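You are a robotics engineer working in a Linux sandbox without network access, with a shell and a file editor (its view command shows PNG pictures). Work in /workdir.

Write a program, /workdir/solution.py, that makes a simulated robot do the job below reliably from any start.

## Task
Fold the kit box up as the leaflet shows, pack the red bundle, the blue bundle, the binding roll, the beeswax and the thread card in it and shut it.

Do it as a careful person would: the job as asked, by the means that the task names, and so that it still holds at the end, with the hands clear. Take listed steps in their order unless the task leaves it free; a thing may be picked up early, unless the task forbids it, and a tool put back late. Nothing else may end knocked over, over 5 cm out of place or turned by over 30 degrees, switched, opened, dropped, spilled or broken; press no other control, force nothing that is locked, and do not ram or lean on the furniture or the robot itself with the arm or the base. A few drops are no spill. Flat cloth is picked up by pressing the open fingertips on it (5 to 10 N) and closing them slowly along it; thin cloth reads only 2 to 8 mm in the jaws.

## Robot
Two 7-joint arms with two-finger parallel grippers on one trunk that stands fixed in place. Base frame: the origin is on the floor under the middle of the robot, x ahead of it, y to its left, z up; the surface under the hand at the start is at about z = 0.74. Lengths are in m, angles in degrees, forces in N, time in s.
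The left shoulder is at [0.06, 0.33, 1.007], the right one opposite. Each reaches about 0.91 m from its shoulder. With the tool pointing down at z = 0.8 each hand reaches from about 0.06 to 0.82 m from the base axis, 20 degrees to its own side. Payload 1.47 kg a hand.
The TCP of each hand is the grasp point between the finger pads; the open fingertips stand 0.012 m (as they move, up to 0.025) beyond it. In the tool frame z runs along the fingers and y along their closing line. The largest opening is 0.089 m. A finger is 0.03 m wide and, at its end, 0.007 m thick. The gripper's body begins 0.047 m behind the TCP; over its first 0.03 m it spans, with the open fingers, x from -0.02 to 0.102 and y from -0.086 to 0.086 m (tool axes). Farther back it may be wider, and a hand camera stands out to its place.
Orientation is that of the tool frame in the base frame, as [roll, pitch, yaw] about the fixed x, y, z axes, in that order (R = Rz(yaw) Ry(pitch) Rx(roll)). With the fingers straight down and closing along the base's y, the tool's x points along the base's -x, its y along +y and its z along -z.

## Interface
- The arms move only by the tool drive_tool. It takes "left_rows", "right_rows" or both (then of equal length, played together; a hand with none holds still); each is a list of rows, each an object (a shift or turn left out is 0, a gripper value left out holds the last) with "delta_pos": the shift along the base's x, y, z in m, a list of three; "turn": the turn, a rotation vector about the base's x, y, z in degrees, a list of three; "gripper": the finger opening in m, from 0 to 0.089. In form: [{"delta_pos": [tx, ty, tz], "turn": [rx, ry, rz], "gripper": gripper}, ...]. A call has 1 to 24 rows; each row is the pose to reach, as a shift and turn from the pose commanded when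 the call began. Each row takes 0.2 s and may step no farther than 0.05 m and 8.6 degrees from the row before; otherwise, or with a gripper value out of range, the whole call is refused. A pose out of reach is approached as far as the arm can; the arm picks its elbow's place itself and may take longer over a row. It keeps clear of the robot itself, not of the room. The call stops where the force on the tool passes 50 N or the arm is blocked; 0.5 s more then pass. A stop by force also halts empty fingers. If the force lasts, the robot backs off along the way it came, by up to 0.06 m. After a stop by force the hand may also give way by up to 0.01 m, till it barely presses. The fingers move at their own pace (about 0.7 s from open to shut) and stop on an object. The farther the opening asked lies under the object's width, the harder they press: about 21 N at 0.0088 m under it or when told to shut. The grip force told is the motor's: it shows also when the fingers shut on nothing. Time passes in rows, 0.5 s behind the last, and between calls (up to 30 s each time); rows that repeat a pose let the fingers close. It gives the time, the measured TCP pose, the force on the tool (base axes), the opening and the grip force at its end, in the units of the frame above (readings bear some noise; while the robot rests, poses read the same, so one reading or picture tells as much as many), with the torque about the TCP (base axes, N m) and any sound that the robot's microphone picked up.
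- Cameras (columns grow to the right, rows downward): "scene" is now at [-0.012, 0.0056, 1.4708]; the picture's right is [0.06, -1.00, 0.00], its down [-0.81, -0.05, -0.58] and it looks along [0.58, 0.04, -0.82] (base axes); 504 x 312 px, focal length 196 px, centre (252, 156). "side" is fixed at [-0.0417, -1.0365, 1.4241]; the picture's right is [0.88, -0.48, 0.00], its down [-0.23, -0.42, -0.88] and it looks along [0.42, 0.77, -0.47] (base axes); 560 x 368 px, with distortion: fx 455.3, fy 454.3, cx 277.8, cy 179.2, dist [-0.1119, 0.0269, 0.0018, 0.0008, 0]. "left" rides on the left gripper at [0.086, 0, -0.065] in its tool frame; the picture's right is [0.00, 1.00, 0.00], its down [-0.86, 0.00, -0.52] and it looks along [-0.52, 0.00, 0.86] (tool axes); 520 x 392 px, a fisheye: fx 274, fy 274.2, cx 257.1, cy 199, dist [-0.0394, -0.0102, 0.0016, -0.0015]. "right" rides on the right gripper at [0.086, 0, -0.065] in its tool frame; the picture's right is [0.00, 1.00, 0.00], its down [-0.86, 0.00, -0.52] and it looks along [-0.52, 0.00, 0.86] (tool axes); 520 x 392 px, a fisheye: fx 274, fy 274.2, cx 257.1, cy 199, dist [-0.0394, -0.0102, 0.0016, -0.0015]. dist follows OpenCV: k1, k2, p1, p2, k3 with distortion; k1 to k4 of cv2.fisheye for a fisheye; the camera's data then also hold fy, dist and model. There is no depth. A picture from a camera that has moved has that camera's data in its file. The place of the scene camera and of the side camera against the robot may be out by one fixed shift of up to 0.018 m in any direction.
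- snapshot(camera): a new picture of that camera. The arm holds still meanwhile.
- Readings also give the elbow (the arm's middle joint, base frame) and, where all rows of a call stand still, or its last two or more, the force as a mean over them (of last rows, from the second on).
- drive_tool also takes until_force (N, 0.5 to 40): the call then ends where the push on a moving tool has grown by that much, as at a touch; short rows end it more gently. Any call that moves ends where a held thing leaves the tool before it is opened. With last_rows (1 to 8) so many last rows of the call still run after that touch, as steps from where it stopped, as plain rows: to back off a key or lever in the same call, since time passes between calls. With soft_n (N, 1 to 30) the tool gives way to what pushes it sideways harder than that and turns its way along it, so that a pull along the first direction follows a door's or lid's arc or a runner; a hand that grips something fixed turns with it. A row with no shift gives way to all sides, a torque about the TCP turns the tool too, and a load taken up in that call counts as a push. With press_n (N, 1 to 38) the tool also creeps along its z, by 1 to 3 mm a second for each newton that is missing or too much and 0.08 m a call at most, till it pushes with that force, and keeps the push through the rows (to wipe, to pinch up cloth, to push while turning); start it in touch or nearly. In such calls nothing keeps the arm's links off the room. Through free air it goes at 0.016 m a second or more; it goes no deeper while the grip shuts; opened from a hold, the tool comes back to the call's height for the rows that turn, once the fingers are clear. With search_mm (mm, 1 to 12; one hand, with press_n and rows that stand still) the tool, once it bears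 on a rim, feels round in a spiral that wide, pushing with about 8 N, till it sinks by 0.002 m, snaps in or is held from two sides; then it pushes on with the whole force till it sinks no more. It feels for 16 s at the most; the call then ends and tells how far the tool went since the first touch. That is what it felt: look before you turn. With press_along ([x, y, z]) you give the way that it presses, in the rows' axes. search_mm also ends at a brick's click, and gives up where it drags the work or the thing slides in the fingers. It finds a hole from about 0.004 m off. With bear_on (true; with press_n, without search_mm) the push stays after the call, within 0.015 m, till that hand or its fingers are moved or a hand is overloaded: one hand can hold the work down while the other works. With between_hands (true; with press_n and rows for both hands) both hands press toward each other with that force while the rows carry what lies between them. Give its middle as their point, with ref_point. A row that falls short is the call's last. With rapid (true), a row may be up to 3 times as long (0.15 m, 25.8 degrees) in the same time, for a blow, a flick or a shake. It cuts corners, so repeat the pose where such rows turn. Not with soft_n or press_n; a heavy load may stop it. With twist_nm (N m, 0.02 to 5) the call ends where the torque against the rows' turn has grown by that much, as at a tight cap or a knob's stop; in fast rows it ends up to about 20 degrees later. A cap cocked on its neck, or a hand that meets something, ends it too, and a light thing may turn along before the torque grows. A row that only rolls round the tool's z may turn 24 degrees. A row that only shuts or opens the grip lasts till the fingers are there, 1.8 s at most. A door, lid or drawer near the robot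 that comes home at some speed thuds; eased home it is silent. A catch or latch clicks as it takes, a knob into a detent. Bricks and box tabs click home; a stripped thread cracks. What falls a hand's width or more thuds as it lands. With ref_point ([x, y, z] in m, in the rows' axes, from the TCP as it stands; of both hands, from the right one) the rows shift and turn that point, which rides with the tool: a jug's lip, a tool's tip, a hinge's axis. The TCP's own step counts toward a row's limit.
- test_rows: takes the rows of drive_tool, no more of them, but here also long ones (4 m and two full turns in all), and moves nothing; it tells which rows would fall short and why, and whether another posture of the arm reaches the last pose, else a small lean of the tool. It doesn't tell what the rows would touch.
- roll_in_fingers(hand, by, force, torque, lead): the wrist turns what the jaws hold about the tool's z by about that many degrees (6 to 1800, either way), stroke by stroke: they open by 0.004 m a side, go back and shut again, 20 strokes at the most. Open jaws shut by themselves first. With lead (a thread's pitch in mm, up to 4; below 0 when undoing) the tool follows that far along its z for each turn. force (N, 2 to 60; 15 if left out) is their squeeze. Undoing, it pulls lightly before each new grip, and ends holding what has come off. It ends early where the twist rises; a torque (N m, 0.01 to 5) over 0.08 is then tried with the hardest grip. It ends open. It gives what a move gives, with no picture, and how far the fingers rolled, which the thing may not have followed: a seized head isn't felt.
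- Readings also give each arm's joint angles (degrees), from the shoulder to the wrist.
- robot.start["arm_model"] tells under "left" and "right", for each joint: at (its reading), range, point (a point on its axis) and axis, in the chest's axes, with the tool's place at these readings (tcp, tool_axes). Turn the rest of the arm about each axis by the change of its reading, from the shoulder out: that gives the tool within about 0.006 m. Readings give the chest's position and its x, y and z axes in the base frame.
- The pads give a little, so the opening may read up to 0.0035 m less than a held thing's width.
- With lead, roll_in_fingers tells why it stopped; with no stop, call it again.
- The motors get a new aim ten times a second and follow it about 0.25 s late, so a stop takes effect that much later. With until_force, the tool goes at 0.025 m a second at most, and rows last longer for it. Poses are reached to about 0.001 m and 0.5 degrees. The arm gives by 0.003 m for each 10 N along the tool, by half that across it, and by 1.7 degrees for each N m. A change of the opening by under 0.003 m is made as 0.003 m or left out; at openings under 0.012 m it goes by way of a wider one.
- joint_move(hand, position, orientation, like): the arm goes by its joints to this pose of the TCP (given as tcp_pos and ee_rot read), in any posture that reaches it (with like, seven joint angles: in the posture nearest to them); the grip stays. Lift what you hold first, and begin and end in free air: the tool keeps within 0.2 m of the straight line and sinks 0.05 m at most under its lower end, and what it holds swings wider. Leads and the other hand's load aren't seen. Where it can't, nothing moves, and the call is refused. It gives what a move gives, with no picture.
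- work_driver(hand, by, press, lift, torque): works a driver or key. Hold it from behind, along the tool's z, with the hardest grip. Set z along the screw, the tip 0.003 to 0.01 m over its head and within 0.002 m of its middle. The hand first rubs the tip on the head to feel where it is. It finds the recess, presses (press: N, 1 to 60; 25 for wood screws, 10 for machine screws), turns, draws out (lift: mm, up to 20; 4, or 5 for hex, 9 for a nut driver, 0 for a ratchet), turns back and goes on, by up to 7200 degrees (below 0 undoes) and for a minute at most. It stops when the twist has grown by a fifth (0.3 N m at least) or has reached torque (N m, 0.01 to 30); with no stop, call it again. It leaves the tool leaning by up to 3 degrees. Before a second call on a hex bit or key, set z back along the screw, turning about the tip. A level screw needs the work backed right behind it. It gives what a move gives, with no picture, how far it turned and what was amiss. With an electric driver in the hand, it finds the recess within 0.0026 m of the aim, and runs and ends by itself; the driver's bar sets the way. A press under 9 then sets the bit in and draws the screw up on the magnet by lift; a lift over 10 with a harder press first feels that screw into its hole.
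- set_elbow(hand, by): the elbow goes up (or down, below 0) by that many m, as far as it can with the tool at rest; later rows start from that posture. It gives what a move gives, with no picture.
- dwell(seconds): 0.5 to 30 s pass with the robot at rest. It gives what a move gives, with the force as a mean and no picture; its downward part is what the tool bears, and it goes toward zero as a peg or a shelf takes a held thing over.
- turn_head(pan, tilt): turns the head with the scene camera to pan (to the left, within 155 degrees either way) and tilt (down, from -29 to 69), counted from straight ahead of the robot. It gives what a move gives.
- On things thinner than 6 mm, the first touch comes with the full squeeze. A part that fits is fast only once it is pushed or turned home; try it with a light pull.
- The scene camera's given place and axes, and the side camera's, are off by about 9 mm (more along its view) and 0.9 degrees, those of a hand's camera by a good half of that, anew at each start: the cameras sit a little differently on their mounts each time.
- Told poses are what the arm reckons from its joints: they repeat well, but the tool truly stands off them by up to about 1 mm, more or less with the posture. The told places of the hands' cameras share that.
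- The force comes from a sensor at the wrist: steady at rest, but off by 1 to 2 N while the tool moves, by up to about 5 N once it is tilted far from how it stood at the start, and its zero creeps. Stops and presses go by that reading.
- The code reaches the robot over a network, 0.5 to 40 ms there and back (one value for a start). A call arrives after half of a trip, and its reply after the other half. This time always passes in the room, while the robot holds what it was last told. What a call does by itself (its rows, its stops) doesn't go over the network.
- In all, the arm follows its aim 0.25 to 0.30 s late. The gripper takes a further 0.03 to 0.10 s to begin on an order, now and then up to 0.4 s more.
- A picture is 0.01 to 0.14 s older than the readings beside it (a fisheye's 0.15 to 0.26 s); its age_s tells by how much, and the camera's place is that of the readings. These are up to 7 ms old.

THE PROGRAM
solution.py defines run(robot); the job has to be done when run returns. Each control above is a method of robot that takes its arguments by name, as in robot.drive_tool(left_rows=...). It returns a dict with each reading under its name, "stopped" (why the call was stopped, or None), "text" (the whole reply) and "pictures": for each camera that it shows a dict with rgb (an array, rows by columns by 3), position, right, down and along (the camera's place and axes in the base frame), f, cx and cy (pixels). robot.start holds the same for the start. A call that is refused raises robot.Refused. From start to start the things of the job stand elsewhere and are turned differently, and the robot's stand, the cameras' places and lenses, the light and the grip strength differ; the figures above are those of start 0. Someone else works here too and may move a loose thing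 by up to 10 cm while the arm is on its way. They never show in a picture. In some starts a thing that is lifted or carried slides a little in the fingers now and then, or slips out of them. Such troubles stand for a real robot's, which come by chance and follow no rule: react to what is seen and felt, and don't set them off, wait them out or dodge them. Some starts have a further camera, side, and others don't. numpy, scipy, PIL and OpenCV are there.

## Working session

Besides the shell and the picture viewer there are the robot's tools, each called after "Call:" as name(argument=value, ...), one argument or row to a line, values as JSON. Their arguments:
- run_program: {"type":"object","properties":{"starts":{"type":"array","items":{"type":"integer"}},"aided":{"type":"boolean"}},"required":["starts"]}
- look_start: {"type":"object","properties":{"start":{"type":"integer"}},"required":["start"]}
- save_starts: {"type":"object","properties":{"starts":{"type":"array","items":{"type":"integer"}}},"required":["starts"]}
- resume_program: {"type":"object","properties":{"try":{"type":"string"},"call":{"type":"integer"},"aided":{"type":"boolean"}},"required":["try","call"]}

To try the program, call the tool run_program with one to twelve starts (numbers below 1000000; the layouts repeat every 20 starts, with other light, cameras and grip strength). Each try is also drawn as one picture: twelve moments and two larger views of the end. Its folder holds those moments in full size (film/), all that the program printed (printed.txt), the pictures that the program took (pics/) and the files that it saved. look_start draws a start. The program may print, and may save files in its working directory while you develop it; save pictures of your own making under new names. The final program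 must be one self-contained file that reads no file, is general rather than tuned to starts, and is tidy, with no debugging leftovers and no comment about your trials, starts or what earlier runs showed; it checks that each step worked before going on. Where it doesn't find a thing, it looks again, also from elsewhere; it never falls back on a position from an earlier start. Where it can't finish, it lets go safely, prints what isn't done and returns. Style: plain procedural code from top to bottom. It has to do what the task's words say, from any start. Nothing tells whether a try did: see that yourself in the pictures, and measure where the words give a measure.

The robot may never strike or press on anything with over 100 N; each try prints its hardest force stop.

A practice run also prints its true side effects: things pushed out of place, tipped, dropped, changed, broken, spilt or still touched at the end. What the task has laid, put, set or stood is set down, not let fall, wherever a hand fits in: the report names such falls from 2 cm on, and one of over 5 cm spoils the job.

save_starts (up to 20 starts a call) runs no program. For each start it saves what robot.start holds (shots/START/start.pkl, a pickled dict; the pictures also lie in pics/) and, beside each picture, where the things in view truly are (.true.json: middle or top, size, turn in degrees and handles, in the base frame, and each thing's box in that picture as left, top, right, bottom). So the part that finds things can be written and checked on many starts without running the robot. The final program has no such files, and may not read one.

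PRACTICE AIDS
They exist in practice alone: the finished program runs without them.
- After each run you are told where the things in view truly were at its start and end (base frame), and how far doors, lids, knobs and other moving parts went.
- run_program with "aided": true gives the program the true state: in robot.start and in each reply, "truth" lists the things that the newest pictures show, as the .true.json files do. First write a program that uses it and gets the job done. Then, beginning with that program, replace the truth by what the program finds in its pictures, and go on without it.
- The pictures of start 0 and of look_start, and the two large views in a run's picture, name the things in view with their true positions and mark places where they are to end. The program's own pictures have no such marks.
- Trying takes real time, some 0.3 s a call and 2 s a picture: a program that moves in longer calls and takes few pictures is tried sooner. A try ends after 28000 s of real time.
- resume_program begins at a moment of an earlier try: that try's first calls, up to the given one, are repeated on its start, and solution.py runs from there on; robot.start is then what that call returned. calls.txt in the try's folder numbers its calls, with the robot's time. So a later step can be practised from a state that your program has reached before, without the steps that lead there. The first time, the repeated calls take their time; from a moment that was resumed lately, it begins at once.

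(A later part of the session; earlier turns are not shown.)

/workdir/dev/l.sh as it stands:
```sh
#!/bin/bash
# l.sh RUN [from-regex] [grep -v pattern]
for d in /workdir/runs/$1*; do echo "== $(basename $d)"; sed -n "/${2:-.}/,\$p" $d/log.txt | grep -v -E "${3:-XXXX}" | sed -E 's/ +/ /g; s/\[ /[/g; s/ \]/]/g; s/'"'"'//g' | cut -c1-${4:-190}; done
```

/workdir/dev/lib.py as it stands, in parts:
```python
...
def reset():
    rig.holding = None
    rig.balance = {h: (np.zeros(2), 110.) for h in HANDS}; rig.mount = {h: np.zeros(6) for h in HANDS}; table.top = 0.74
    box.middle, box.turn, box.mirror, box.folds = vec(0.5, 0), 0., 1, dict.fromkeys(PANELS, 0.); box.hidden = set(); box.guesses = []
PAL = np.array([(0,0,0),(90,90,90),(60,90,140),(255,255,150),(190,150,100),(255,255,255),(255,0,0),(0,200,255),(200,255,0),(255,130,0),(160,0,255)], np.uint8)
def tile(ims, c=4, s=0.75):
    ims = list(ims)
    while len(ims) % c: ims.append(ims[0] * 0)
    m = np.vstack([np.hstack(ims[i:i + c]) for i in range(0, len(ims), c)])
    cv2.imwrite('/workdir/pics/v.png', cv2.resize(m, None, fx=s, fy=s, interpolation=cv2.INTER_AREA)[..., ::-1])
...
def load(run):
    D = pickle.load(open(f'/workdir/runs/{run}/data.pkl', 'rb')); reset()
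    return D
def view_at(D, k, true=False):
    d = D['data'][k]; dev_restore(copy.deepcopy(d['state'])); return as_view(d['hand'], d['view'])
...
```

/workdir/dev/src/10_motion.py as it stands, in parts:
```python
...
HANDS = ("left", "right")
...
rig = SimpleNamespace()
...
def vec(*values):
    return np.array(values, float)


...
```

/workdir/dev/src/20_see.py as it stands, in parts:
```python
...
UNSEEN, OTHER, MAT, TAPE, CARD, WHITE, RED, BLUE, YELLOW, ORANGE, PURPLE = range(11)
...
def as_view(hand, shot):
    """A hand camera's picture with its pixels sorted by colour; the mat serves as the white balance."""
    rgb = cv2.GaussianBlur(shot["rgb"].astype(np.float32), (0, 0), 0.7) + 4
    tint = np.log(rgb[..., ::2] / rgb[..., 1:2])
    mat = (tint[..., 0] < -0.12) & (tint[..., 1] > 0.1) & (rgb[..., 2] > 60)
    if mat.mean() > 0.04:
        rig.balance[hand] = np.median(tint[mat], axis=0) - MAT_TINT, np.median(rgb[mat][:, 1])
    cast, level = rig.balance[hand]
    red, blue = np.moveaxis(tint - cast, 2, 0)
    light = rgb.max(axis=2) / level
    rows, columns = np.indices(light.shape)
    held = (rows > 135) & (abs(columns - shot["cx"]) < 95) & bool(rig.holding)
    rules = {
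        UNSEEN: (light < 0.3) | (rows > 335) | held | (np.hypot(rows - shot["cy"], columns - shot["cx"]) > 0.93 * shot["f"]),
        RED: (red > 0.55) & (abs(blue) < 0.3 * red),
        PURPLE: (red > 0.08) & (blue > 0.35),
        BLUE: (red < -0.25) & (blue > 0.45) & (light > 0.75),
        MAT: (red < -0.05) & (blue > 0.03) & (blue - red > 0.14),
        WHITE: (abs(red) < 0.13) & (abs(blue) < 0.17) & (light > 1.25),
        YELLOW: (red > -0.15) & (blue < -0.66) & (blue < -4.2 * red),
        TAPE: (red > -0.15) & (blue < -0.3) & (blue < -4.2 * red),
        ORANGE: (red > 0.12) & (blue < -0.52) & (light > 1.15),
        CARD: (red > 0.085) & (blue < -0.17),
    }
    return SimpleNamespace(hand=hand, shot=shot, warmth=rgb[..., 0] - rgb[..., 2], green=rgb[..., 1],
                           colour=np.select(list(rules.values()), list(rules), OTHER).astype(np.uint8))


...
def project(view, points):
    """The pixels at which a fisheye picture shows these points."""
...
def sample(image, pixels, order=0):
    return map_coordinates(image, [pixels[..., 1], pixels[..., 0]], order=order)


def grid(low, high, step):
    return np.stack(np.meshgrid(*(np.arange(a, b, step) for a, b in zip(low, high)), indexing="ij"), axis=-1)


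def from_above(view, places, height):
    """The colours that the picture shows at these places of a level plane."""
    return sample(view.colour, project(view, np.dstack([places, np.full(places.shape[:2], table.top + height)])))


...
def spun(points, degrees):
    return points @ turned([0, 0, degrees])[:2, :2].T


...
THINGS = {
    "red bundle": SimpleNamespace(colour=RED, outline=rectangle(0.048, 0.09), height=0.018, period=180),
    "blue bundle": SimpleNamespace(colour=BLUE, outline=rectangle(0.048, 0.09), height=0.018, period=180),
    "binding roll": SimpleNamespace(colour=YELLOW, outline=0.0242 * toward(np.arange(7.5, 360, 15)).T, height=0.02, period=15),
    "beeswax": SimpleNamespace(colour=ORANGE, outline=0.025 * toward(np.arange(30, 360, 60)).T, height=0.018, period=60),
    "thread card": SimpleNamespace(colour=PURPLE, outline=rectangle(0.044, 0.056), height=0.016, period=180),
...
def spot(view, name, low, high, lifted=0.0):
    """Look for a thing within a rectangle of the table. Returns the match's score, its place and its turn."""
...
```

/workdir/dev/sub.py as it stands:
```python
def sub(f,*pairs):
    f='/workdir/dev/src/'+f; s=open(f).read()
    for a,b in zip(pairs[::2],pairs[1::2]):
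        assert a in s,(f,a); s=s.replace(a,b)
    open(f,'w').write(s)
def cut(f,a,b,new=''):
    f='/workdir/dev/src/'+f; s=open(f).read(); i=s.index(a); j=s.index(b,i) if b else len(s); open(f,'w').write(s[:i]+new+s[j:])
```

View /workdir/pics/v.png

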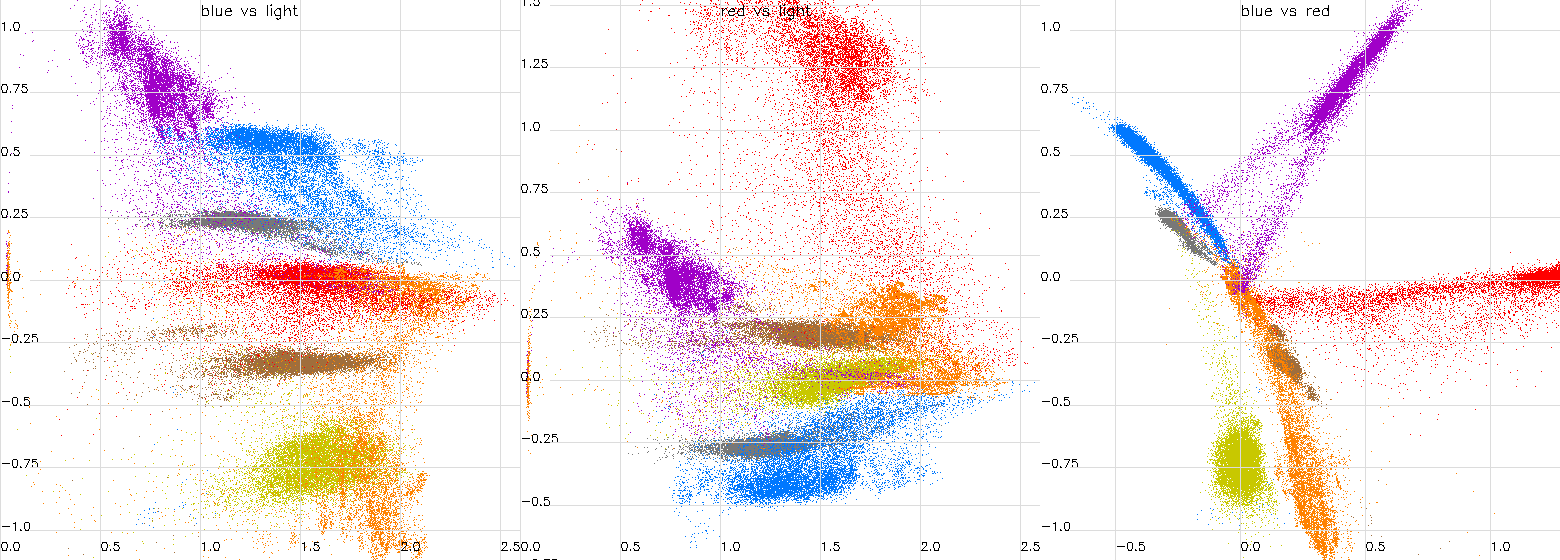

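```bash
cd /workdir && python3 - <<'E'
exec(open('dev/sub.py').read())
sub('20_see.py','BLUE: (red < -0.25) & (blue > 0.45) & (light > 0.75),','BLUE: (red < -0.1) & (blue > -red) & (blue > np.interp(light, (0.9, 1.4, 1.9), (0.45, 0.33, 0.22))) & (light > 0.75),')
E
cat dev/v8.py | head -30
```

```text
exec(open('/workdir/dev/lib.py').read())
# spot scores on all recorded views
import collections
res=collections.defaultdict(list)
for run in ('038_start20','038_start21','038_start22','039_start29','040_start40','040_start41','040_start42','040_start56'):
    D=pickle.load(open(f'/workdir/runs/{run}/data.pkl','rb')); reset()
    if 'marks' not in D or 'state' not in D['data'][0]: continue
    st=D['marks'][-1]['state']; 
    vs=[]
    for k in range(4):
        dev_restore(copy.deepcopy(st)); vs.append(as_view(D['data'][k]['hand'],D['data'][k]['view']))
    tr={}
    for k in range(4): tr.update({t['name']:t for t in D['data'][k]['truth']})
    out=[]
    for n in THINGS:
        r=sorted([spot(v,n,vec(table.edge,table.right),vec(1.05,table.left)) for v in vs],key=lambda m:-m[0])
        e=[np.linalg.norm(m[1]-tr[n]['centre'][:2])*1000 for m in r]
        false=max([m[0] for m,x in zip(r,e) if x>25]+[0])
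        out.append(f"{r[0][0]:.2f}/{e[0]:.0f}/{false:.2f}")
    print(run,*out)
```

Call:
save_starts(
  starts=[100,101,102,103,104,105,106,107,108,109,110,111,112,113,114,115,116,117,118,119],
)

```text
shots/100: start.pkl, pics/000_scene.true.json, pics/000_right.true.json, pics/000_left.true.json, pics/000_side.true.json
shots/101: start.pkl, pics/000_scene.true.json, pics/000_right.true.json, pics/000_left.true.json, pics/000_side.true.json
shots/102: start.pkl, pics/000_scene.true.json, pics/000_right.true.json, pics/000_left.true.json, pics/000_side.true.json
shots/103: start.pkl, pics/000_scene.true.json, pics/000_right.true.json, pics/000_left.true.json, pics/000_side.true.json
shots/104: start.pkl, pics/000_scene.true.json, pics/000_right.true.json, pics/000_left.true.json, pics/000_side.true.json
shots/105: start.pkl, pics/000_scene.true.json, pics/000_right.true.json, pics/000_left.true.json, pics/000_side.true.json
shots/106: start.pkl, pics/000_scene.true.json, pics/000_right.true.json, pics/000_left.true.json, pics/000_side.true.json
shots/107: start.pkl, pics/000_scene.true.json, pics/000_right.true.json, pics/000_left.true.json, pics/000_side.true.json
shots/108: start.pkl, pics/000_scene.true.json, pics/000_right.true.json, pics/000_left.true.json, pics/000_side.true.json
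shots/109: start.pkl, pics/000_scene.true.json, pics/000_right.true.json, pics/000_left.true.json, pics/000_side.true.json
shots/110: start.pkl, pics/000_scene.true.json, pics/000_right.true.json, pics/000_left.true.json, pics/000_side.true.json
shots/111: start.pkl, pics/000_scene.true.json, pics/000_right.true.json, pics/000_left.true.json, pics/000_side.true.json
shots/112: start.pkl, pics/000_scene.true.json, pics/000_right.true.json, pics/000_left.true.json, pics/000_side.true.json
shots/113: start.pkl, pics/000_scene.true.json, pics/000_right.true.json, pics/000_left.true.json, pics/000_side.true.json
shots/114: start.pkl, pics/000_scene.true.json, pics/000_right.true.json, pics/000_left.true.json, pics/000_side.true.json
shots/115: start.pkl, pics/000_scene.true.json, pics/000_right.true.json, pics/000_left.true.json, pics/000_side.true.json
shots/116: start.pkl, pics/000_scene.true.json, pics/000_right.true.json, pics/000_left.true.json, pics/000_side.true.json
shots/117: start.pkl, pics/000_scene.true.json, pics/000_right.true.json, pics/000_left.true.json, pics/000_side.true.json
shots/118: start.pkl, pics/000_scene.true.json, pics/000_right.true.json, pics/000_left.true.json, pics/000_side.true.json
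shots/119: start.pkl, pics/000_scene.true.json, pics/000_right.true.json, pics/000_left.true.json, pics/000_side.true.json
```

Call:
save_starts(
  starts=[120,121,122,123,124,125,126,127,128,129,130,131,132,133,134,135,136,137,138,139],
)

```text
shots/120: start.pkl, pics/000_scene.true.json, pics/000_right.true.json, pics/000_left.true.json, pics/000_side.true.json
shots/121: start.pkl, pics/000_scene.true.json, pics/000_right.true.json, pics/000_left.true.json, pics/000_side.true.json
shots/122: start.pkl, pics/000_scene.true.json, pics/000_right.true.json, pics/000_left.true.json, pics/000_side.true.json
shots/123: start.pkl, pics/000_scene.true.json, pics/000_right.true.json, pics/000_left.true.json, pics/000_side.true.json
shots/124: start.pkl, pics/000_scene.true.json, pics/000_right.true.json, pics/000_left.true.json, pics/000_side.true.json
shots/125: start.pkl, pics/000_scene.true.json, pics/000_right.true.json, pics/000_left.true.json, pics/000_side.true.json
shots/126: start.pkl, pics/000_scene.true.json, pics/000_right.true.json, pics/000_left.true.json, pics/000_side.true.json
shots/127: start.pkl, pics/000_scene.true.json, pics/000_right.true.json, pics/000_left.true.json, pics/000_side.true.json
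shots/128: start.pkl, pics/000_scene.true.json, pics/000_right.true.json, pics/000_left.true.json, pics/000_side.true.json
shots/129: start.pkl, pics/000_scene.true.json, pics/000_right.true.json, pics/000_left.true.json, pics/000_side.true.json
shots/130: start.pkl, pics/000_scene.true.json, pics/000_right.true.json, pics/000_left.true.json, pics/000_side.true.json
shots/131: start.pkl, pics/000_scene.true.json, pics/000_right.true.json, pics/000_left.true.json, pics/000_side.true.json
shots/132: start.pkl, pics/000_scene.true.json, pics/000_right.true.json, pics/000_left.true.json, pics/000_side.true.json
shots/133: start.pkl, pics/000_scene.true.json, pics/000_right.true.json, pics/000_left.true.json, pics/000_side.true.json
shots/134: start.pkl, pics/000_scene.true.json, pics/000_right.true.json, pics/000_left.true.json, pics/000_side.true.json
shots/135: start.pkl, pics/000_scene.true.json, pics/000_right.true.json, pics/000_left.true.json, pics/000_side.true.json
shots/136: start.pkl, pics/000_scene.true.json, pics/000_right.true.json, pics/000_left.true.json, pics/000_side.true.json
shots/137: start.pkl, pics/000_scene.true.json, pics/000_right.true.json, pics/000_left.true.json, pics/000_side.true.json
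shots/138: start.pkl, pics/000_scene.true.json, pics/000_right.true.json, pics/000_left.true.json, pics/000_side.true.json
shots/139: start.pkl, pics/000_scene.true.json, pics/000_right.true.json, pics/000_left.true.json, pics/000_side.true.json
```

Call:
save_starts(
  starts=[140,141,142,143,144,145,146,147,148,149,150,151,152,153,154,155,156,157,158,159],
)

```text
shots/140: start.pkl, pics/000_scene.true.json, pics/000_right.true.json, pics/000_left.true.json, pics/000_side.true.json
shots/141: start.pkl, pics/000_scene.true.json, pics/000_right.true.json, pics/000_left.true.json, pics/000_side.true.json
shots/142: start.pkl, pics/000_scene.true.json, pics/000_right.true.json, pics/000_left.true.json, pics/000_side.true.json
shots/143: start.pkl, pics/000_scene.true.json, pics/000_right.true.json, pics/000_left.true.json, pics/000_side.true.json
shots/144: start.pkl, pics/000_scene.true.json, pics/000_right.true.json, pics/000_left.true.json, pics/000_side.true.json
shots/145: start.pkl, pics/000_scene.true.json, pics/000_right.true.json, pics/000_left.true.json, pics/000_side.true.json
shots/146: start.pkl, pics/000_scene.true.json, pics/000_right.true.json, pics/000_left.true.json, pics/000_side.true.json
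shots/147: start.pkl, pics/000_scene.true.json, pics/000_right.true.json, pics/000_left.true.json, pics/000_side.true.json
shots/148: start.pkl, pics/000_scene.true.json, pics/000_right.true.json, pics/000_left.true.json, pics/000_side.true.json
shots/149: start.pkl, pics/000_scene.true.json, pics/000_right.true.json, pics/000_left.true.json, pics/000_side.true.json
shots/150: start.pkl, pics/000_scene.true.json, pics/000_right.true.json, pics/000_left.true.json, pics/000_side.true.json
shots/151: start.pkl, pics/000_scene.true.json, pics/000_right.true.json, pics/000_left.true.json, pics/000_side.true.json
shots/152: start.pkl, pics/000_scene.true.json, pics/000_right.true.json, pics/000_left.true.json, pics/000_side.true.json
shots/153: start.pkl, pics/000_scene.true.json, pics/000_right.true.json, pics/000_left.true.json, pics/000_side.true.json
shots/154: start.pkl, pics/000_scene.true.json, pics/000_right.true.json, pics/000_left.true.json, pics/000_side.true.json
shots/155: start.pkl, pics/000_scene.true.json, pics/000_right.true.json, pics/000_left.true.json, pics/000_side.true.json
shots/156: start.pkl, pics/000_scene.true.json, pics/000_right.true.json, pics/000_left.true.json, pics/000_side.true.json
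shots/157: start.pkl, pics/000_scene.true.json, pics/000_right.true.json, pics/000_left.true.json, pics/000_side.true.json
shots/158: start.pkl, pics/000_scene.true.json, pics/000_right.true.json, pics/000_left.true.json, pics/000_side.true.json
shots/159: start.pkl, pics/000_scene.true.json, pics/000_right.true.json, pics/000_left.true.json, pics/000_side.true.json
```

```bash
cd /workdir && cat > dev/v10.py <<'E'
exec(open('/workdir/dev/lib.py').read())
import json
res={n:[] for n in THINGS}; false={n:[] for n in THINGS}; bad=[]; cardfrac=[]
for s in list(range(20))+list(range(100,160)):
    S=pickle.load(open(f'/workdir/shots/{s}/start.pkl','rb')); reset()
    for h in HANDS:
        v=as_view(h,S['pictures'][h]); T=json.load(open(f'/workdir/shots/{s}/pics/000_{h}.true.json'))
        T=T if isinstance(T,list) else T['things']
        T={t['name']:t for t in T}
        for n,th in THINGS.items():
            t=T.get(n)
            if t:
                c=vec(*t['centre']); p=project(v,np.c_[spun(th.outline*1.25,t['yaw']+90)+c[:2],[c[2]]*len(th.outline)])
                if (np.hypot(p[:,0]-257,p[:,1]-199)<245).all() and (p[:,1]>2).all() and (p[:,1]<330).all() and (sample(v.colour,p)==MAT).all():
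                    sc,pl,tu=spot(v,n,c[:2]-0.1,c[:2]+0.1); d=np.linalg.norm(c-S['pictures'][h]['position'])
                    res[n].append((sc,np.linalg.norm(pl-c[:2])*1000,d,s,h))
                    if sc<1.3: bad.append((n,s,h,round(sc,2),round(d,2),p.mean(axis=0).round()))
            elif s>=100 and s<130:
                sc,pl,tu=spot(v,n,vec(0.3,-0.6),vec(1.0,0.7)); false[n].append((round(sc,2),s,h,pl.round(2)))
for n in THINGS:
    a=np.array([r[:3] for r in res[n]]); print(n,len(a),'score pct',np.percentile(a[:,0],[0,5,25,50]).round(2),'err',np.percentile(a[:,1],[50,100]).round(1),'false',sorted(false[n],key=lambda x:-x[0])[:2])
for b in bad: print(b)
E
python3 dev/v10.py
```

```text
red bundle 50 score pct [0.79 1.16 1.32 1.4 ] err [ 5.9 33.2] false []
blue bundle 72 score pct [0.81 1.12 1.37 1.52] err [ 6.7 25. ] false []
binding roll 4 score pct [1.26 1.3  1.44 1.58] err [3.8 6. ] false []
beeswax 3 score pct [1.68 1.68 1.7  1.72] err [3.6 5. ] false []
thread card 84 score pct [1.26 1.48 1.57 1.66] err [ 5.9 25.1] false []
('blue bundle', 0, 'right', 1.27, np.float64(0.7), array([437., 248.]))
('red bundle', 11, 'left', 1.16, np.float64(0.48), array([417., 163.]))
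('red bundle', 19, 'left', 1.13, np.float64(0.47), array([435., 187.]))
('red bundle', 100, 'left', 1.29, np.float64(0.48), array([415., 131.]))
('red bundle', 106, 'left', 1.16, np.float64(0.57), array([459., 140.]))
('blue bundle', 110, 'left', 1.12, np.float64(0.51), array([341., 214.]))
('thread card', 110, 'left', 1.26, np.float64(0.68), array([ 75., 238.]))
('blue bundle', 117, 'right', 0.95, np.float64(0.86), array([477., 257.]))
('blue bundle', 118, 'left', 1.23, np.float64(0.33), array([325., 120.]))
('red bundle', 123, 'left', 1.29, np.float64(0.42), array([448., 129.]))
('blue bundle', 128, 'right', 0.81, np.float64(0.83), array([467., 281.]))
('red bundle', 134, 'right', 0.79, np.float64(0.65), array([473., 184.]))
('red bundle', 142, 'left', 1.17, np.float64(0.46), array([375., 212.]))
('red bundle', 150, 'left', 1.29, np.float64(0.42), array([453., 116.]))
('blue bundle', 152, 'left', 1.2, np.float64(0.58), array([417., 257.]))
('blue bundle', 154, 'left', 1.08, np.float64(0.52), array([312., 263.]))
('blue bundle', 155, 'right', 1.26, np.float64(0.83), array([483., 247.]))
('binding roll', 155, 'right', 1.26, np.float64(0.39), array([238.,  85.]))
('red bundle', 156, 'left', 1.28, np.float64(0.41), array([389., 143.]))
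('blue bundle', 156, 'right', 1.16, np.float64(0.77), array([471., 242.]))
('red bundle', 157, 'left', 1.25, np.float64(0.49), array([220., 213.]))
('blue bundle', 157, 'right', 1.21, np.float64(0.8), array([484., 241.]))
('blue bundle', 158, 'left', 1.12, np.float64(0.42), array([375., 161.]))
('red bundle', 159, 'left', 1.18, np.float64(0.41), array([414., 158.]))
```

```bash
cd /workdir && python3 - <<'E'
exec(open('dev/lib.py').read())
ims=[]
for s,h,x,y in ((118,'left',325,120),(158,'left',375,161),(110,'left',341,214),(154,'left',312,263),(156,'left',389,143),(159,'left',414,158),(155,'right',238,85),(157,'left',220,213)):
    S=pickle.load(open(f'/workdir/shots/{s}/start.pkl','rb')); reset(); v=as_view(h,S['pictures'][h])
    for im in (v.shot['rgb'],PAL[v.colour]): ims.append(cv2.resize(np.ascontiguousarray(im[y-45:y+45,x-50:x+50]),None,fx=2.5,fy=2.5,interpolation=cv2.INTER_NEAREST))
D=load('046_start76'); v=view_at(D,2); x,y=140,200
for im in (v.shot['rgb'],PAL[v.colour]): ims.append(cv2.resize(np.ascontiguousarray(im[y-45:y+45,x-50:x+50]),None,fx=2.5,fy=2.5,interpolation=cv2.INTER_NEAREST))
rig.mount=D['data'][10]['state']['rig']['mount']
print(spot(v,'blue bundle',vec(.3,-.6),vec(1,.7)))
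tile(ims,6,1.0)
E
```

```text
(1.6622382402420044, array([0.674, 0.316]), 148.0)
```

View /workdir/pics/v.png

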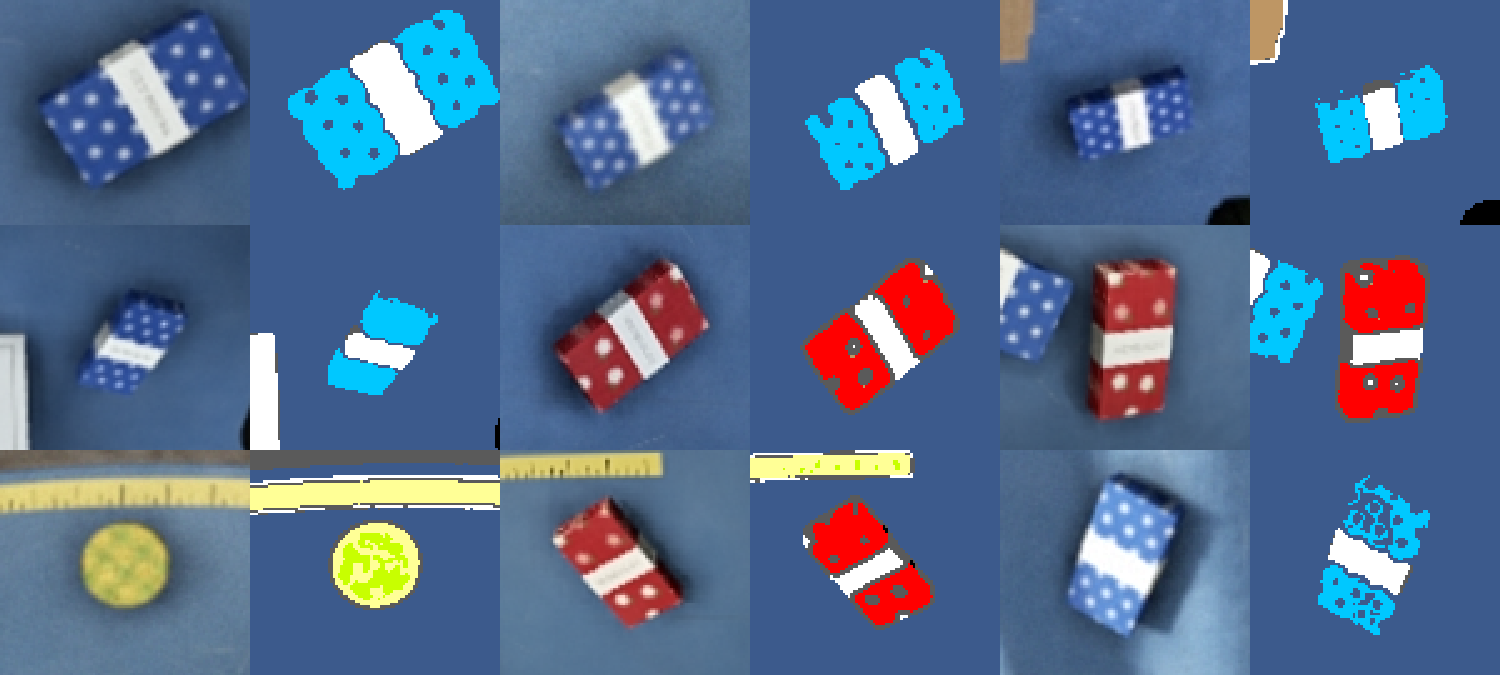

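```bash
cd /workdir && python3 - <<'E'
exec(open('dev/lib.py').read())
import json, collections
Z=collections.defaultdict(set)
for s in list(range(20))+list(range(100,160)):
    for f in glob.glob(f'shots/{s}/pics/*.true.json'):
        T=json.load(open(f)); T=T if isinstance(T,list) else T['things']
        for t in T:
            if 'size' in t: Z[t['name']].add(tuple(t['size']))
for n in Z: print(n, sorted(Z[n])[:3], len(Z[n]))
for s,h,n in ((118,'left','blue bundle'),(156,'left','red bundle'),(158,'left','blue bundle')):
    S=pickle.load(open(f'/workdir/shots/{s}/start.pkl','rb')); reset(); v=as_view(h,S['pictures'][h])
    t=[t for t in json.load(open(f'shots/{s}/pics/000_{h}.true.json')) if t['name']==n][0]; c=vec(*t['centre'][:2])
    print(t['yaw'],c,spot(v,n,c-0.1,c+0.1),spot(v,n,c-0.16,c+0.16))
E
```

```text
kit box [(0.183, 0.193, 0.003)] 1
red bundle [(0.09, 0.048, 0.018)] 1
kit box inside [(0.156, 0.156)] 1
blue bundle [(0.09, 0.048, 0.018)] 1
binding roll [(0.048, 0.048, 0.02)] 1
beeswax [(0.05, 0.043, 0.018)] 1
thread card [(0.044, 0.056, 0.016)] 1
kit box leaflet [(0.42, 0.193, 0.265)] 1
upper swift foot [(0.22, 0.036, 0.02)] 1
bearing disc [(0.048, 0.048, 0.012)] 1Traceback (most recent call last):
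  File "<stdin>", line 12, in <module>
TypeError: string indices must be integers, not 'str'
```

```bash
cd /workdir && python3 - <<'E'
exec(open('dev/lib.py').read())
import json, collections
def truth(s,h):
    T=json.load(open(f'shots/{s}/pics/000_{h}.true.json')); return T if isinstance(T,list) else T['things']
for s in list(range(20))+list(range(100,160)):
    for h in ('left','right','scene','side'):
        try: T=truth(s,h)
        except FileNotFoundError: continue
        for t in T:
            if t['name'] in ('upper swift foot','bearing disc') and s<20: print(s,h,t['name'],t['centre'])
ims=[]
for s,h,n in ((118,'left','blue bundle'),(156,'left','red bundle'),(158,'left','blue bundle')):
    S=pickle.load(open(f'/workdir/shots/{s}/start.pkl','rb')); reset(); v=as_view(h,S['pictures'][h])
    t=[t for t in truth(s,h) if t['name']==n][0]; c=vec(*t['centre'][:2])
    print(t['yaw'],c,spot(v,n,c-0.1,c+0.1),spot(v,n,c-0.16,c+0.16))
    ims.append(cv2.resize(PAL[from_above(v,grid(c-0.07,c+0.07,0.001),0.0126)[:140,:140]],None,fx=2,fy=2,interpolation=cv2.INTER_NEAREST))
tile(ims,3,1)
E
```

```text
18 left upper swift foot [0.458, -0.882, 0.75]
18 left bearing disc [0.578, -0.882, 0.746]
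18 right upper swift foot [0.458, -0.882, 0.75]
18 right bearing disc [0.578, -0.882, 0.746]
18 scene upper swift foot [0.458, -0.882, 0.75]
18 scene bearing disc [0.578, -0.882, 0.746]
18 side upper swift foot [0.458, -0.882, 0.75]
18 side bearing disc [0.578, -0.882, 0.746]
-56.0 [0.477 0.48 ] (1.229366660118103, array([0.468, 0.487]), 36.0) (1.229366660118103, array([0.468, 0.487]), 36.0)
133.0 [0.464 0.353] (1.2815519571304321, array([0.458, 0.351]), 43.0) (1.2815519571304321, array([0.458, 0.351]), 43.0)
-56.0 [0.477 0.48 ] (1.1156809329986572, array([0.482, 0.49 ]), 33.0) (1.1156809329986572, array([0.482, 0.49 ]), 33.0)
```

View /workdir/pics/v.png

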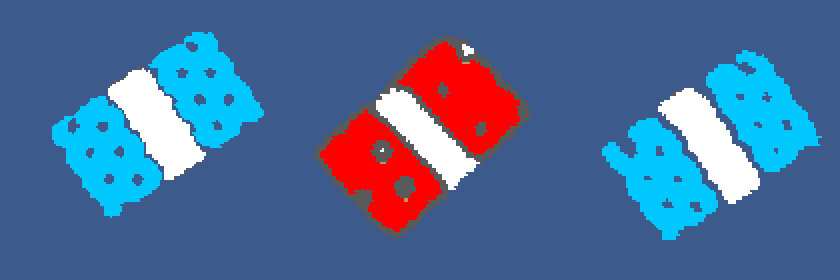

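```bash
cd /workdir && for s in 60 68 62 72; do dev/l.sh 046_start$s '^10 pack' 'spot|gripped|set t|fw=|at \[' 110 | grep -E 'fit|lies|pack.*t=' | head -16 | cut -c1-100; done; dev/l.sh 046_start74 '^2 the near' 'spot' 150 | head -42
```

```text
10 packing the red bundle t=763.9 real=1359
 lies off slot [0.2 -3.1] 0.752
11 packing the blue bundle t=795.5 real=1408
 lies off slot [2.1 0.6] 0.752
12 packing the binding roll t=826.0 real=1455
10 packing the red bundle t=750.5 real=1351
 lies off slot [0.8 -1.9] 0.752
11 packing the blue bundle t=787.3 real=1406
 lies off slot [4. -0.1] 0.752
12 packing the binding roll t=841.3 real=1486
 lies off slot [0.5 -2.1] 0.753
13 packing the beeswax t=949.3 real=1642
 lies off slot [1.3 0.4] 0.752
14 packing the thread card t=1014.0 real=1736
 lies off slot [0.5 -0.7] 0.756
10 packing the red bundle t=810.1 real=1426
 lies off slot [0.7 -3.2] 0.752
11 packing the blue bundle t=843.1 real=1475
 lies off slot [2.8 0.9] 0.752
12 packing the binding roll t=872.0 real=1518
 lies off slot [0.8 -1.4] 0.753
13 packing the beeswax t=942.0 real=1615
 lies off slot [1.9 -0.3] 0.752
14 packing the thread card t=1035.8 real=1751
 lies off slot [0.5 -0.1] 0.751
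10 packing the red bundle t=798.0 real=1402
 lies off slot [1.9 -0.2] 0.752
11 packing the blue bundle t=834.5 real=1459
 lies off slot [-1.8 0.7] 0.752
12 packing the binding roll t=869.3 real=1510
 lies off slot [-0. 2.] 0.753
13 packing the beeswax t=904.8 real=1559
 lies off slot [1.1 0.4] 0.752
14 packing the thread card t=932.6 real=1600
 lies off slot [-0.5 0.6] 0.751
== 046_start74
2 the near side t=180.2 real=273
 gripped t=196.7 r [200.3 -397.6 6.6] F [-0.1 -0. -0.6] 0.0447 
 set t=205.4 r [191. -454.3 5.3] F [-0.4 0.2 0.4] 0.0447 
 fit#28 181/0 0.55px at [0.482 0.086] 0.8 err [-2. 0.3] -0.2 
 preload t=230.8 r [-146.3 6.3 0.2] F [-5.9 -1.1 9.7] 0.0 
 preload t=232.0 r [-142. 6.3 0.3] F [-10.1 -1.2 11.3] 0.0 
 preload t=233.1 r [-141.6 6.4 0.3] F [-15.8 -3.2 13.8] 0.0 
 lifted t=235.0 r [-127.2 4.5 17.9] F [-1.2 0.4 -0.4] 0.0 
the near side: the finger slipped off the near side
 at [<lambda>:1410, fold_side:1126, fold_up:1115, pry_up:1082] 235.0
 !! 238.0 stopped in row 3 (left hand): the held thing left the tool; the commanded pose is now the measured o []
 fit#32 379/0 0.25px at [0.486 0.086] 2.2 err [-1.8 -0.8] 0.2 fs=83(83) ffe=-2(-1) fbe=-2(-1) 
 fit#36 636/1 0.49px at [0.486 0.086] 2.3 err [-2.4 -0.5] 0.3 fs=83(83) ffe=-2(-1) fbe=-1(-1) 
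 fit#38 248/0 0.50px at [0.487 0.087] 2.3 err [-1.5 -0.1] 0.3 
 !! 283.9 stopped in row 6 (left hand): the held thing left the tool; the commanded pose is now the measured o []
 fit#40 258/0 0.48px at [0.495 0.086] 0.6 err [-1.2 -0.3] 0.6 fs=83(83) ffe=-2(-1) fbe=-2(-1) 
 fit#42 170/12 0.58px at [0.494 0.086] 0.5 err [-1.6 -0.] 0.5 
 preload t=307.8 r [-145.4 7.6 0.] F [-5.9 -1.2 10.2] 0.0 
 preload t=308.9 r [-141.6 7.4 0.3] F [-10.5 -1.3 12.] 0.0 
 preload t=310.1 r [-141.2 7.4 0.3] F [-16.1 -3. 14.1] 0.0 
 lifted t=312.0 r [-125.1 4.1 19.] F [0.4 0.1 0.] 0.0 
the near side: the finger slipped off the near side
 at [<lambda>:1410, fold_side:1126, fold_up:1115, pry_up:1082] 312.0
 !! 315.7 stopped in row 3 (left hand): the held thing left the tool; the commanded pose is now the measured o []
 fit#46 342/0 0.49px at [0.497 0.087] 2.1 err [-0.7 -1.2] 0.1 fs=83(83) ffe=-2(-1) fbe=-2(-1) ns=42(0) 
 fit#50 637/2 0.50px at [0.497 0.087] 2.2 err [-1.5 -0.9] 0.2 fs=83(82) ffe=-2(-1) fbe=-1(-1) ns=5(0) 
 fit#52 239/0 0.50px at [0.498 0.087] 2.2 err [-0.5 -0.8] 0.2 
 !! 362.6 stopped in row 2 (left hand): the held thing left the tool; the commanded pose is now the measured o []
 fit#54 262/0 0.25px at [0.494 0.086] 0.6 err [-1.5 -0.4] 0.6 fs=83(82) ffe=-2(-1) fbe=-1(-1) ns=5(0) 
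 fit#56 162/0 0.50px at [0.493 0.086] 0.6 err [-1.5 -0.1] 0.6 
 preload t=384.9 r [-146.4 6.9 0.] F [-5.8 -2.1 10.3] 0.0 
 preload t=386.0 r [-143.1 7.1 0.2] F [-10.5 -2.4 12.] 0.0 
 preload t=387.1 r [-142.7 7.2 0.2] F [-15.5 -3.7 13.6] 0.0 
 lifted t=389.1 r [-136.1 4.6 15.1] F [-14.3 -1.7 -1.3] 0.0 
 pried t=391.4 r [-102.1 3.8 45.9] F [0.2 -0. 0.3] 0.0 
 overfolded t=408.3 r [-60.3 6.4 25.6] F [-3.1 -1.4 8.3] 0.0 
 true {near back ear: -11.3, near side: 140.0, near front ear: -11.4}
 fit#60 634/0 0.26px at [0.495 0.086] 2.1 err [-2. -0.5] 0.1 fs=82(82) ffe=-2(-1) fbe=-1(-1) nfe=-1(-1) nbe=-1(-1) {near back ear: -0.7, near side: 82
3 the back ears t=424.0 real=668
 fit#62 260/0 0.49px at [0.495 0.086] 2.3 err [-1.7 -0.6] 0.3 
 ear t=454.7 r [64.4 -63.9 12.5] F [0.1 -1. 0.1] 0.0 
```

```bash
cd /workdir && dev/l.sh 046_start61 '^2 the near' 'spot' 150 | grep -E "preload|lifted|pried" | head -12; for s in 60 62 65 68 72; do grep -h -B1 "lifted" runs/046_start$s/log.txt | grep -v '^--' | sed -E 's/ +/ /g; s/\[ /[/g; s/t=[0-9.]+ //; s/ 0.0 $//' | paste - - ; done | cut -c1-140; dev/l.sh 046_start68 '^14 pack' XXX 170
```

```text
 preload t=235.6 l [-146.4 7.3 -0.5] F [-6.3 -1.9 9.8] 0.0 
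 preload t=236.8 l [-145.7 7.6 -0.4] F [-13.1 -3.2 12.8] 0.0 
 preload t=238.0 l [-145.5 7.6 -0.4] F [-16.5 -4.2 14.1] 0.0 
 lifted t=239.9 l [-123.4 4.9 18.1] F [0. -0.5 0.] 0.0 
 preload t=324.2 l [-146. 6.8 -0.5] F [-5.7 -1.4 10.3] 0.0 
 preload t=325.4 l [-145.1 7.1 -0.4] F [-13.3 -3.1 13.2] 0.0 
 preload t=326.6 l [-144.9 7.1 -0.4] F [-16.4 -4.3 14.6] 0.0 
 lifted t=328.6 l [-137.1 5.1 13.7] F [-14.6 -1.2 -1.4] 0.0 
 pried t=330.9 l [-102.5 4.8 46.5] F [0.2 0. 0.4] 0.0 
 preload t=509.6 r [1.9 206.8 -0.4] F [-1.8 7.3 9.4] 0.0 
 preload t=510.8 r [2. 206. -0.2] F [-1. 13.9 9.5] 0.0 
 preload t=511.9 r [2.1 205.6 -0.2] F [-1.3 16.5 9.8] 0.0 
 preload l [145.2 -3.1 0.4] F [15.8 -2. 1. ]	 lifted l [139.5 -1.9 19.2] F [14.6 0.4 0.1]
 preload r [-144.8 6. -0.8] F [-16.2 -4.2 13.8]	 lifted r [-135.9 3.5 13.9] F [-12.9 -0.1 -1.4]
 preload l [1.8 204.3 -0.1] F [-1.4 16.8 11. ]	 lifted l [0.7 197.8 19.2] F [0.3 15.5 3.3]
 preload r [132.4 -240.4 -0.6] F [15.6 0.9 -0.1]	 lifted r [127.1 -241.5 13.6] F [15.1 -0. -0.8]
 preload r [-131.6 -239.1 -1.1] F [-17.4 0. 22.7]	 lifted r [-123.5 -242.3 11. ] F [-14.2 0.3 -2.1]
 preload r [2.3 -374. -0.9] F [-2.4 -15.3 10. ]	 lifted r [2.3 -368. 13.8] F [0.9 -15.4 2.1]
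 preload l [146. -2.9 0.1] F [15.8 -0.9 0.9]	 lifted l [140.7 -2.5 19.4] F [14.6 -0.4 0.5]
 preload r [-141.6 7.3 -0.1] F [-15.6 -3.9 13.6]	 lifted r [-137.4 5.3 13.7] F [-14. -1.9 -1.3]
 preload l [1.9 205.5 -0.2] F [-2. 16.5 9.9]	 lifted l [1.2 197.8 19.3] F [-0.3 16.1 3.5]
 preload r [134.2 -240.9 0.5] F [15.8 1.6 0. ]	 lifted r [126.5 -241.8 15.4] F [15.7 0.4 0.1]
 preload r [-130.1 -239.1 -0.1] F [-14.6 -0.3 18.1]	 lifted r [-125.3 -241.3 10.2] F [-13.3 -1.3 -2.3]
 preload r [1.6 -374.8 -0.2] F [-3.1 -16.1 10.9]	 lifted r [1.5 -367.6 15. ] F [1.7 -15.7 2.4]
 preload l [147.5 -3.3 -0.1] F [16.1 -2.1 0.2]	 lifted l [139.5 -1.9 19.1] F [14.5 0.1 0.2]
 preload r [-141.9 6.2 0.4] F [-15.9 -5.5 14.4]	 lifted r [-137.8 4.3 13.8] F [-12.7 -1. -1.9]
 preload l [2.1 204.7 -0.1] F [-2.2 15.8 12.1]	 lifted l [1.1 197.6 19.3] F [0.2 15.2 3.2]
 preload r [133.4 -240.8 0.7] F [15.8 1.1 0.4]	 lifted r [126.9 -241.8 15.7] F [15.2 -0.8 0.1]
 preload r [-130.1 -238.9 0.2] F [-15.9 -0.5 18.9]	 lifted r [-125.2 -241.1 10.6] F [-13.1 -0. -2.7]
 preload r [1.7 -374.6 0.5] F [-1.4 -16.4 9. ]	 lifted r [1. -368. 14.1] F [0.6 -15.8 1.8]
 preload l [148. -3.7 -0.1] F [15.6 -1.8 0.4]	 lifted l [139.1 -2.4 18.2] F [14. -0.6 0.4]
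 preload r [-142.2 6.7 -0.3] F [-16.7 -4.3 14.1]	 lifted r [-136.4 4.6 13.8] F [-14.3 -2.1 -0.6]
 preload l [2.2 204. -0.2] F [-1.3 16.3 11.9]	 lifted l [0.7 197.7 19.3] F [-0.2 15.3 3.6]
 preload r [133.8 -240.9 -0.5] F [15.1 1.6 0.5]	 lifted r [126.9 -242.2 14.1] F [14.7 0.1 -0.4]
 preload r [-130.1 -238.5 -0.8] F [-16.9 0.2 19.4]	 lifted r [-124.6 -241.2 9.6] F [-14.3 -1. -2.6]
 preload r [1.3 -374.7 -0.7] F [-2.6 -16.4 11.6]	 lifted r [0.7 -367.9 13.5] F [0.4 -16.1 1.9]
 preload r [144.1 -2.4 -0.4] F [13.7 -0.6 0.4]	 lifted r [140.2 -2. 19.5] F [14.9 -0.9 0.8]
 preload l [-143.6 7.2 0.7] F [-16.1 -4.3 14.5]	 lifted l [-135.9 4.7 15. ] F [-13.5 0.4 -1.8]
 preload r [1.7 205.2 -0. ] F [-1.1 16. 10.7]	 lifted r [0.2 198.3 18.7] F [-0.1 14.4 2.5]
 preload l [133.7 -241.1 1.3] F [16.1 1.2 -0.2]	 lifted l [127.4 -242.1 15.5] F [15.2 -0.5 -0.9]
 preload l [-130.7 -238.8 0.5] F [-16. -0.4 21. ]	 lifted l [-123.8 -242.1 11.8] F [-14.2 -2. -2.2]
 preload l [2.5 -373.2 0.9] F [-1.9 -16.3 11.6]	 lifted l [2.4 -367.5 16. ] F [1.1 -16.9 3. ]
== 046_start68
14 packing the thread card t=1014.0 real=1736
 spot#111 thread card 1.77 [0.447 -0.364] err [0. 0.] 1 
 gripped t=1026.5 r [-109.5 -442.2 4.6] F [0.2 -0.1 -0.1] 0.044 
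 fit#112 65/3 0.55px at [0.547 0.081] 1.8 err [3.9 -2.] -0.2 
 set t=1039.2 r [-39. 47.7 17.9] F [-0.1 -0.3 0.8] 0.044 
 spot#113 thread card 1.41 [0.507 0.114] err [-0.1 -13.] 2 
 lies off slot [0.5 -0.7] 0.756
15 shutting the lid t=1043.8 real=1782
 fit#115 490/5 0.75px at [0.545 0.084] 1.7 err [2.1 0.6] -0.3 
 shut t=1067.8 r [-0. -36.4 115.4] F [-0. -0.7 0.5] 0.0704 
 true {lid: 57.1, back wall: 74.6}
 shut 160 t=1072.5 r [0.4 -64.5 53.3] F [0.4 -0.6 2.4] 0.0704 
 true {back wall: 76.4}
 tuck t=1078.4 l [-0.7 80.3 82.4] F [-0.2 -0.9 -0.4] 0.0 
 t=1078.4 r [1.4 -65. 55.4] F [-0.3 -2. 3.8] 0.0716 
 true {flap: 59.5, lid: 50.9, back wall: 72.3}
 down t=1081.0 l [-1.1 86.8 50.9] F [0.3 -1.3 -0.4] 0.0 
 t=1081.0 r [0.3 -64.5 49.1] F [0.2 -1.9 2.6] 0.0713 
 true {lid: 49.8, back wall: 77.6}
 shut t=1095.6 r [0.9 -64.7 42.9] F [-0.4 -1.4 4.5] 0.0713 
 true {flap: 58.3, lid: 48.0, back wall: 90.5, far back ear: 90.0}
 fit#119 157/277 0.83px at [0.544 0.075] 1.1 err [3.5 -73.1] 0.1 {lid: 27.3, back wall: 44.8, far back ear: 88.4}
 fit#119 126/261 0.62px at [0.546 0.075] 1.4 err [4.9 -73.1] 0.4 
shutting the lid: the box is lost from sight
 at [shut_lid:1317, inspect:979, recognise_box:969] 1110.0
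 fit#123 83/57 0.55px at [0.549 0.04] 1.9 err [7.6 -107.9] 0.9 
 fit#123 202/15 0.29px at [0.545 0.148] 1.2 err [3.7 0.3] 0.2 
 fit#127 308/31 0.45px at [0.544 0.149] 1.4 err [3.5 0.9] 0.4 
 fit#129 108/0 0.61px at [0.543 0.149] 1.1 err [1.7 0.7] 0.1 
 shut t=1161.6 r [-0.4 -36.8 115.9] F [-0.2 -0.4 0.1] 0.0701 
 true {lid: 50.4}
 shut 160 t=1165.5 r [1.3 -63.5 56.5] F [-0.1 0.8 4.3] 0.0719 
 true {lid: 68.5, back wall: 89.8, far back ear: 89.6}
 tuck t=1171.9 l [-0.9 83.9 82.] F [0.4 4.8 1.1] 0.0 
 t=1171.9 r [1.3 -67.1 54.6] F [-0.8 -4. 4.1] 0.0716 
 true {flap: 98.8, lid: 73.7, back wall: 86.1}
 !! 1174.8 stopped in row 10 (right hand): the held thing left the tool; the commanded pose is now the measured []
 down t=1175.5 l [-1. 89.2 57.1] F [-0.1 4.7 -0.2] 0.0 
 t=1175.5 r [2.2 -66.6 50.6] F [-1.5 -4.6 7.7] 0.0719 
 true {flap: 92.9, lid: 81.6}
 shut t=1190.1 r [1.4 -65.4 43.1] F [0.8 -0.5 5.7] 0.0713 
 true {lid: 91.3, far wing: 87.7, back wall: 88.6}
 !! 1191.1 stopped in row 2 (right hand): the held thing left the tool; the commanded pose is now the measured []
 fit#133 730/14 0.52px at [0.545 0.147] 1.0 err [3.1 1.4] -0.0 {flap: 88.5}
end 1203.8 real=2131
```

```bash
cd /workdir && for s in 62 65 72 74; do dev/l.sh 046_start$s '^15 shut' 'fit|!!|^end|^15' 170 | tr '\n' '|' | sed -E 's/t=[0-9.]+ //g; s/back wall/bw/g; s/ 0\.0[0-9]* \|/|/g'; echo; done; python3 - <<'E'
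exec(open('dev/lib.py').read())
D=load('046_start68')
print([t for t in D['data'][113]['truth'] if t['name'] in THINGS])
tile([D['data'][k]['view']['rgb'] for k in (112,113,114,115)],2,1.0)
E
```

```text
== 046_start62| shut r [-0. -36.1 116.2] F [-0.2 -0.9 0.4]| true {lid: 46.7, front wall: 90.5}| shut 160 r [1. -62.4 56.9] F [-0.3 0.8 5.1]| true {lid: 68.4, front wall: 89.4, bw: 90.4}| tuck l [-0.6 84.3 81.4] F [-0.4 4.7 1.4]| r [1.1 -66.9 55.] F [-1. -4.2 4.]| true {flap: 98.1, lid: 73.7, bw: 86.7}| down l [-0.4 89.2 52.4] F [0. 3.3 2.8]| r [1.5 -66.6 49.5] F [-0.4 -3.5 4.]| true {flap: 95.8, lid: 83.2, near back ear: 89.3}| shut r [1.4 -64.5 43.7] F [-0.3 -0.4 4.8]| true {lid: 92.7}|
== 046_start65| shut r [0.6 -36.5 116.3] F [0.4 -1.1 0.2]| true {lid: 46.5}| shut 160 r [1. -63. 55.3] F [-0.2 0.8 3.9]| true {lid: 69.6, bw: 90.5, far back ear: 90.0}| tuck l [0.6 84. 82.7] F [-0.7 6.1 2.2]| r [2.2 -68.1 53.7] F [-0.9 -4.6 3.]| true {flap: 96.1, lid: 76.1, bw: 85.5}| down l [-0.1 89.6 52.5] F [-0.6 4.6 2.4]| r [1.9 -67.4 49.1] F [-0.2 -4.4 3.8]| true {flap: 93.3, lid: 84.6, bw: 86.6}| shut r [1.6 -65.1 44.] F [0.4 -0.2 4.3]| true {flap: 87.0, lid: 92.6}|
== 046_start72| shut l [-0.3 -37.2 115.4] F [0. -0.4 0.9]| true {lid: 46.6}| shut 160 l [0.6 -64.4 55.8] F [0.5 0.6 4.3]| true {lid: 72.9, bw: 87.5, near back ear: 89.4}| tuck r [-1.1 83.7 83.4] F [0.2 5.5 0.8]| l [1. -66.5 55.1] F [-0.5 -3. 5.1]| true {flap: 97.4, lid: 75.5, bw: 85.4}| down r [-0.8 89.4 52.3] F [-0.7 3.3 1.7]| l [1.5 -66.2 49.5] F [0.9 -2.2 3.8]| true {flap: 93.1, lid: 84.2, bw: 86.6}| shut l [1.3 -65.7 44.] F [-0.4 -0.9 5.6]| true {lid: 93.4, far side: 89.3}|
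== 046_start74| shut r [-0.1 -36.9 115.4] F [0.1 -0.3 1.]| true {lid: 46.4}| shut 160 r [1.3 -64. 55.5] F [0.4 1. 5.1]| true {lid: 70.9, bw: 89.7, far back ear: 89.6}| tuck l [-0.8 84.3 82.6] F [-1.3 7. 1.8]| r [1.1 -68.1 53.6] F [-1. -5. 4.1]| true {lid: 76.3, flap: 99.7, bw: 85.5}| down l [-0. 89.8 52.2] F [-0.2 4.5 1.5]| r [1.3 -67.3 48.6] F [-1.5 -4.3 3.8]| true {lid: 84.8, flap: 92.0, bw: 86.7}| shut r [1.4 -65.2 44.1] F [-0.1 -0.5 5.1]| true {lid: 92.8}|
[{'name': 'red bundle', 'centre': [0.587, 0.041, 0.752], 'size': [0.09, 0.048, 0.018], 'yaw': 92.0, 'tilt': 0, 'foot_top_z': [0.743, 0.761]}, {'name': 'blue bundle', 'centre': [0.515, 0.077, 0.752], 'size': [0.09, 0.048, 0.018], 'yaw': 2.0, 'tilt': 0, 'foot_top_z': [0.743, 0.761]}, {'name': 'binding roll', 'centre': [0.51, 0.016, 0.753], 'size': [0.048, 0.048, 0.02], 'yaw': -121.0, 'tilt': 0, 'foot_top_z': [0.743, 0.763]}, {'name': 'beeswax', 'centre': [0.579, 0.126, 0.752], 'size': [0.05, 0.043, 0.018], 'yaw': 122.0, 'tilt': 0, 'foot_top_z': [0.743, 0.761]}, {'name': 'thread card', 'centre': [0.507, 0.127, 0.756], 'size': [0.044, 0.056, 0.016], 'yaw': 2.0, 'tilt': 15, 'foot_top_z': [0.741, 0.77]}]
```

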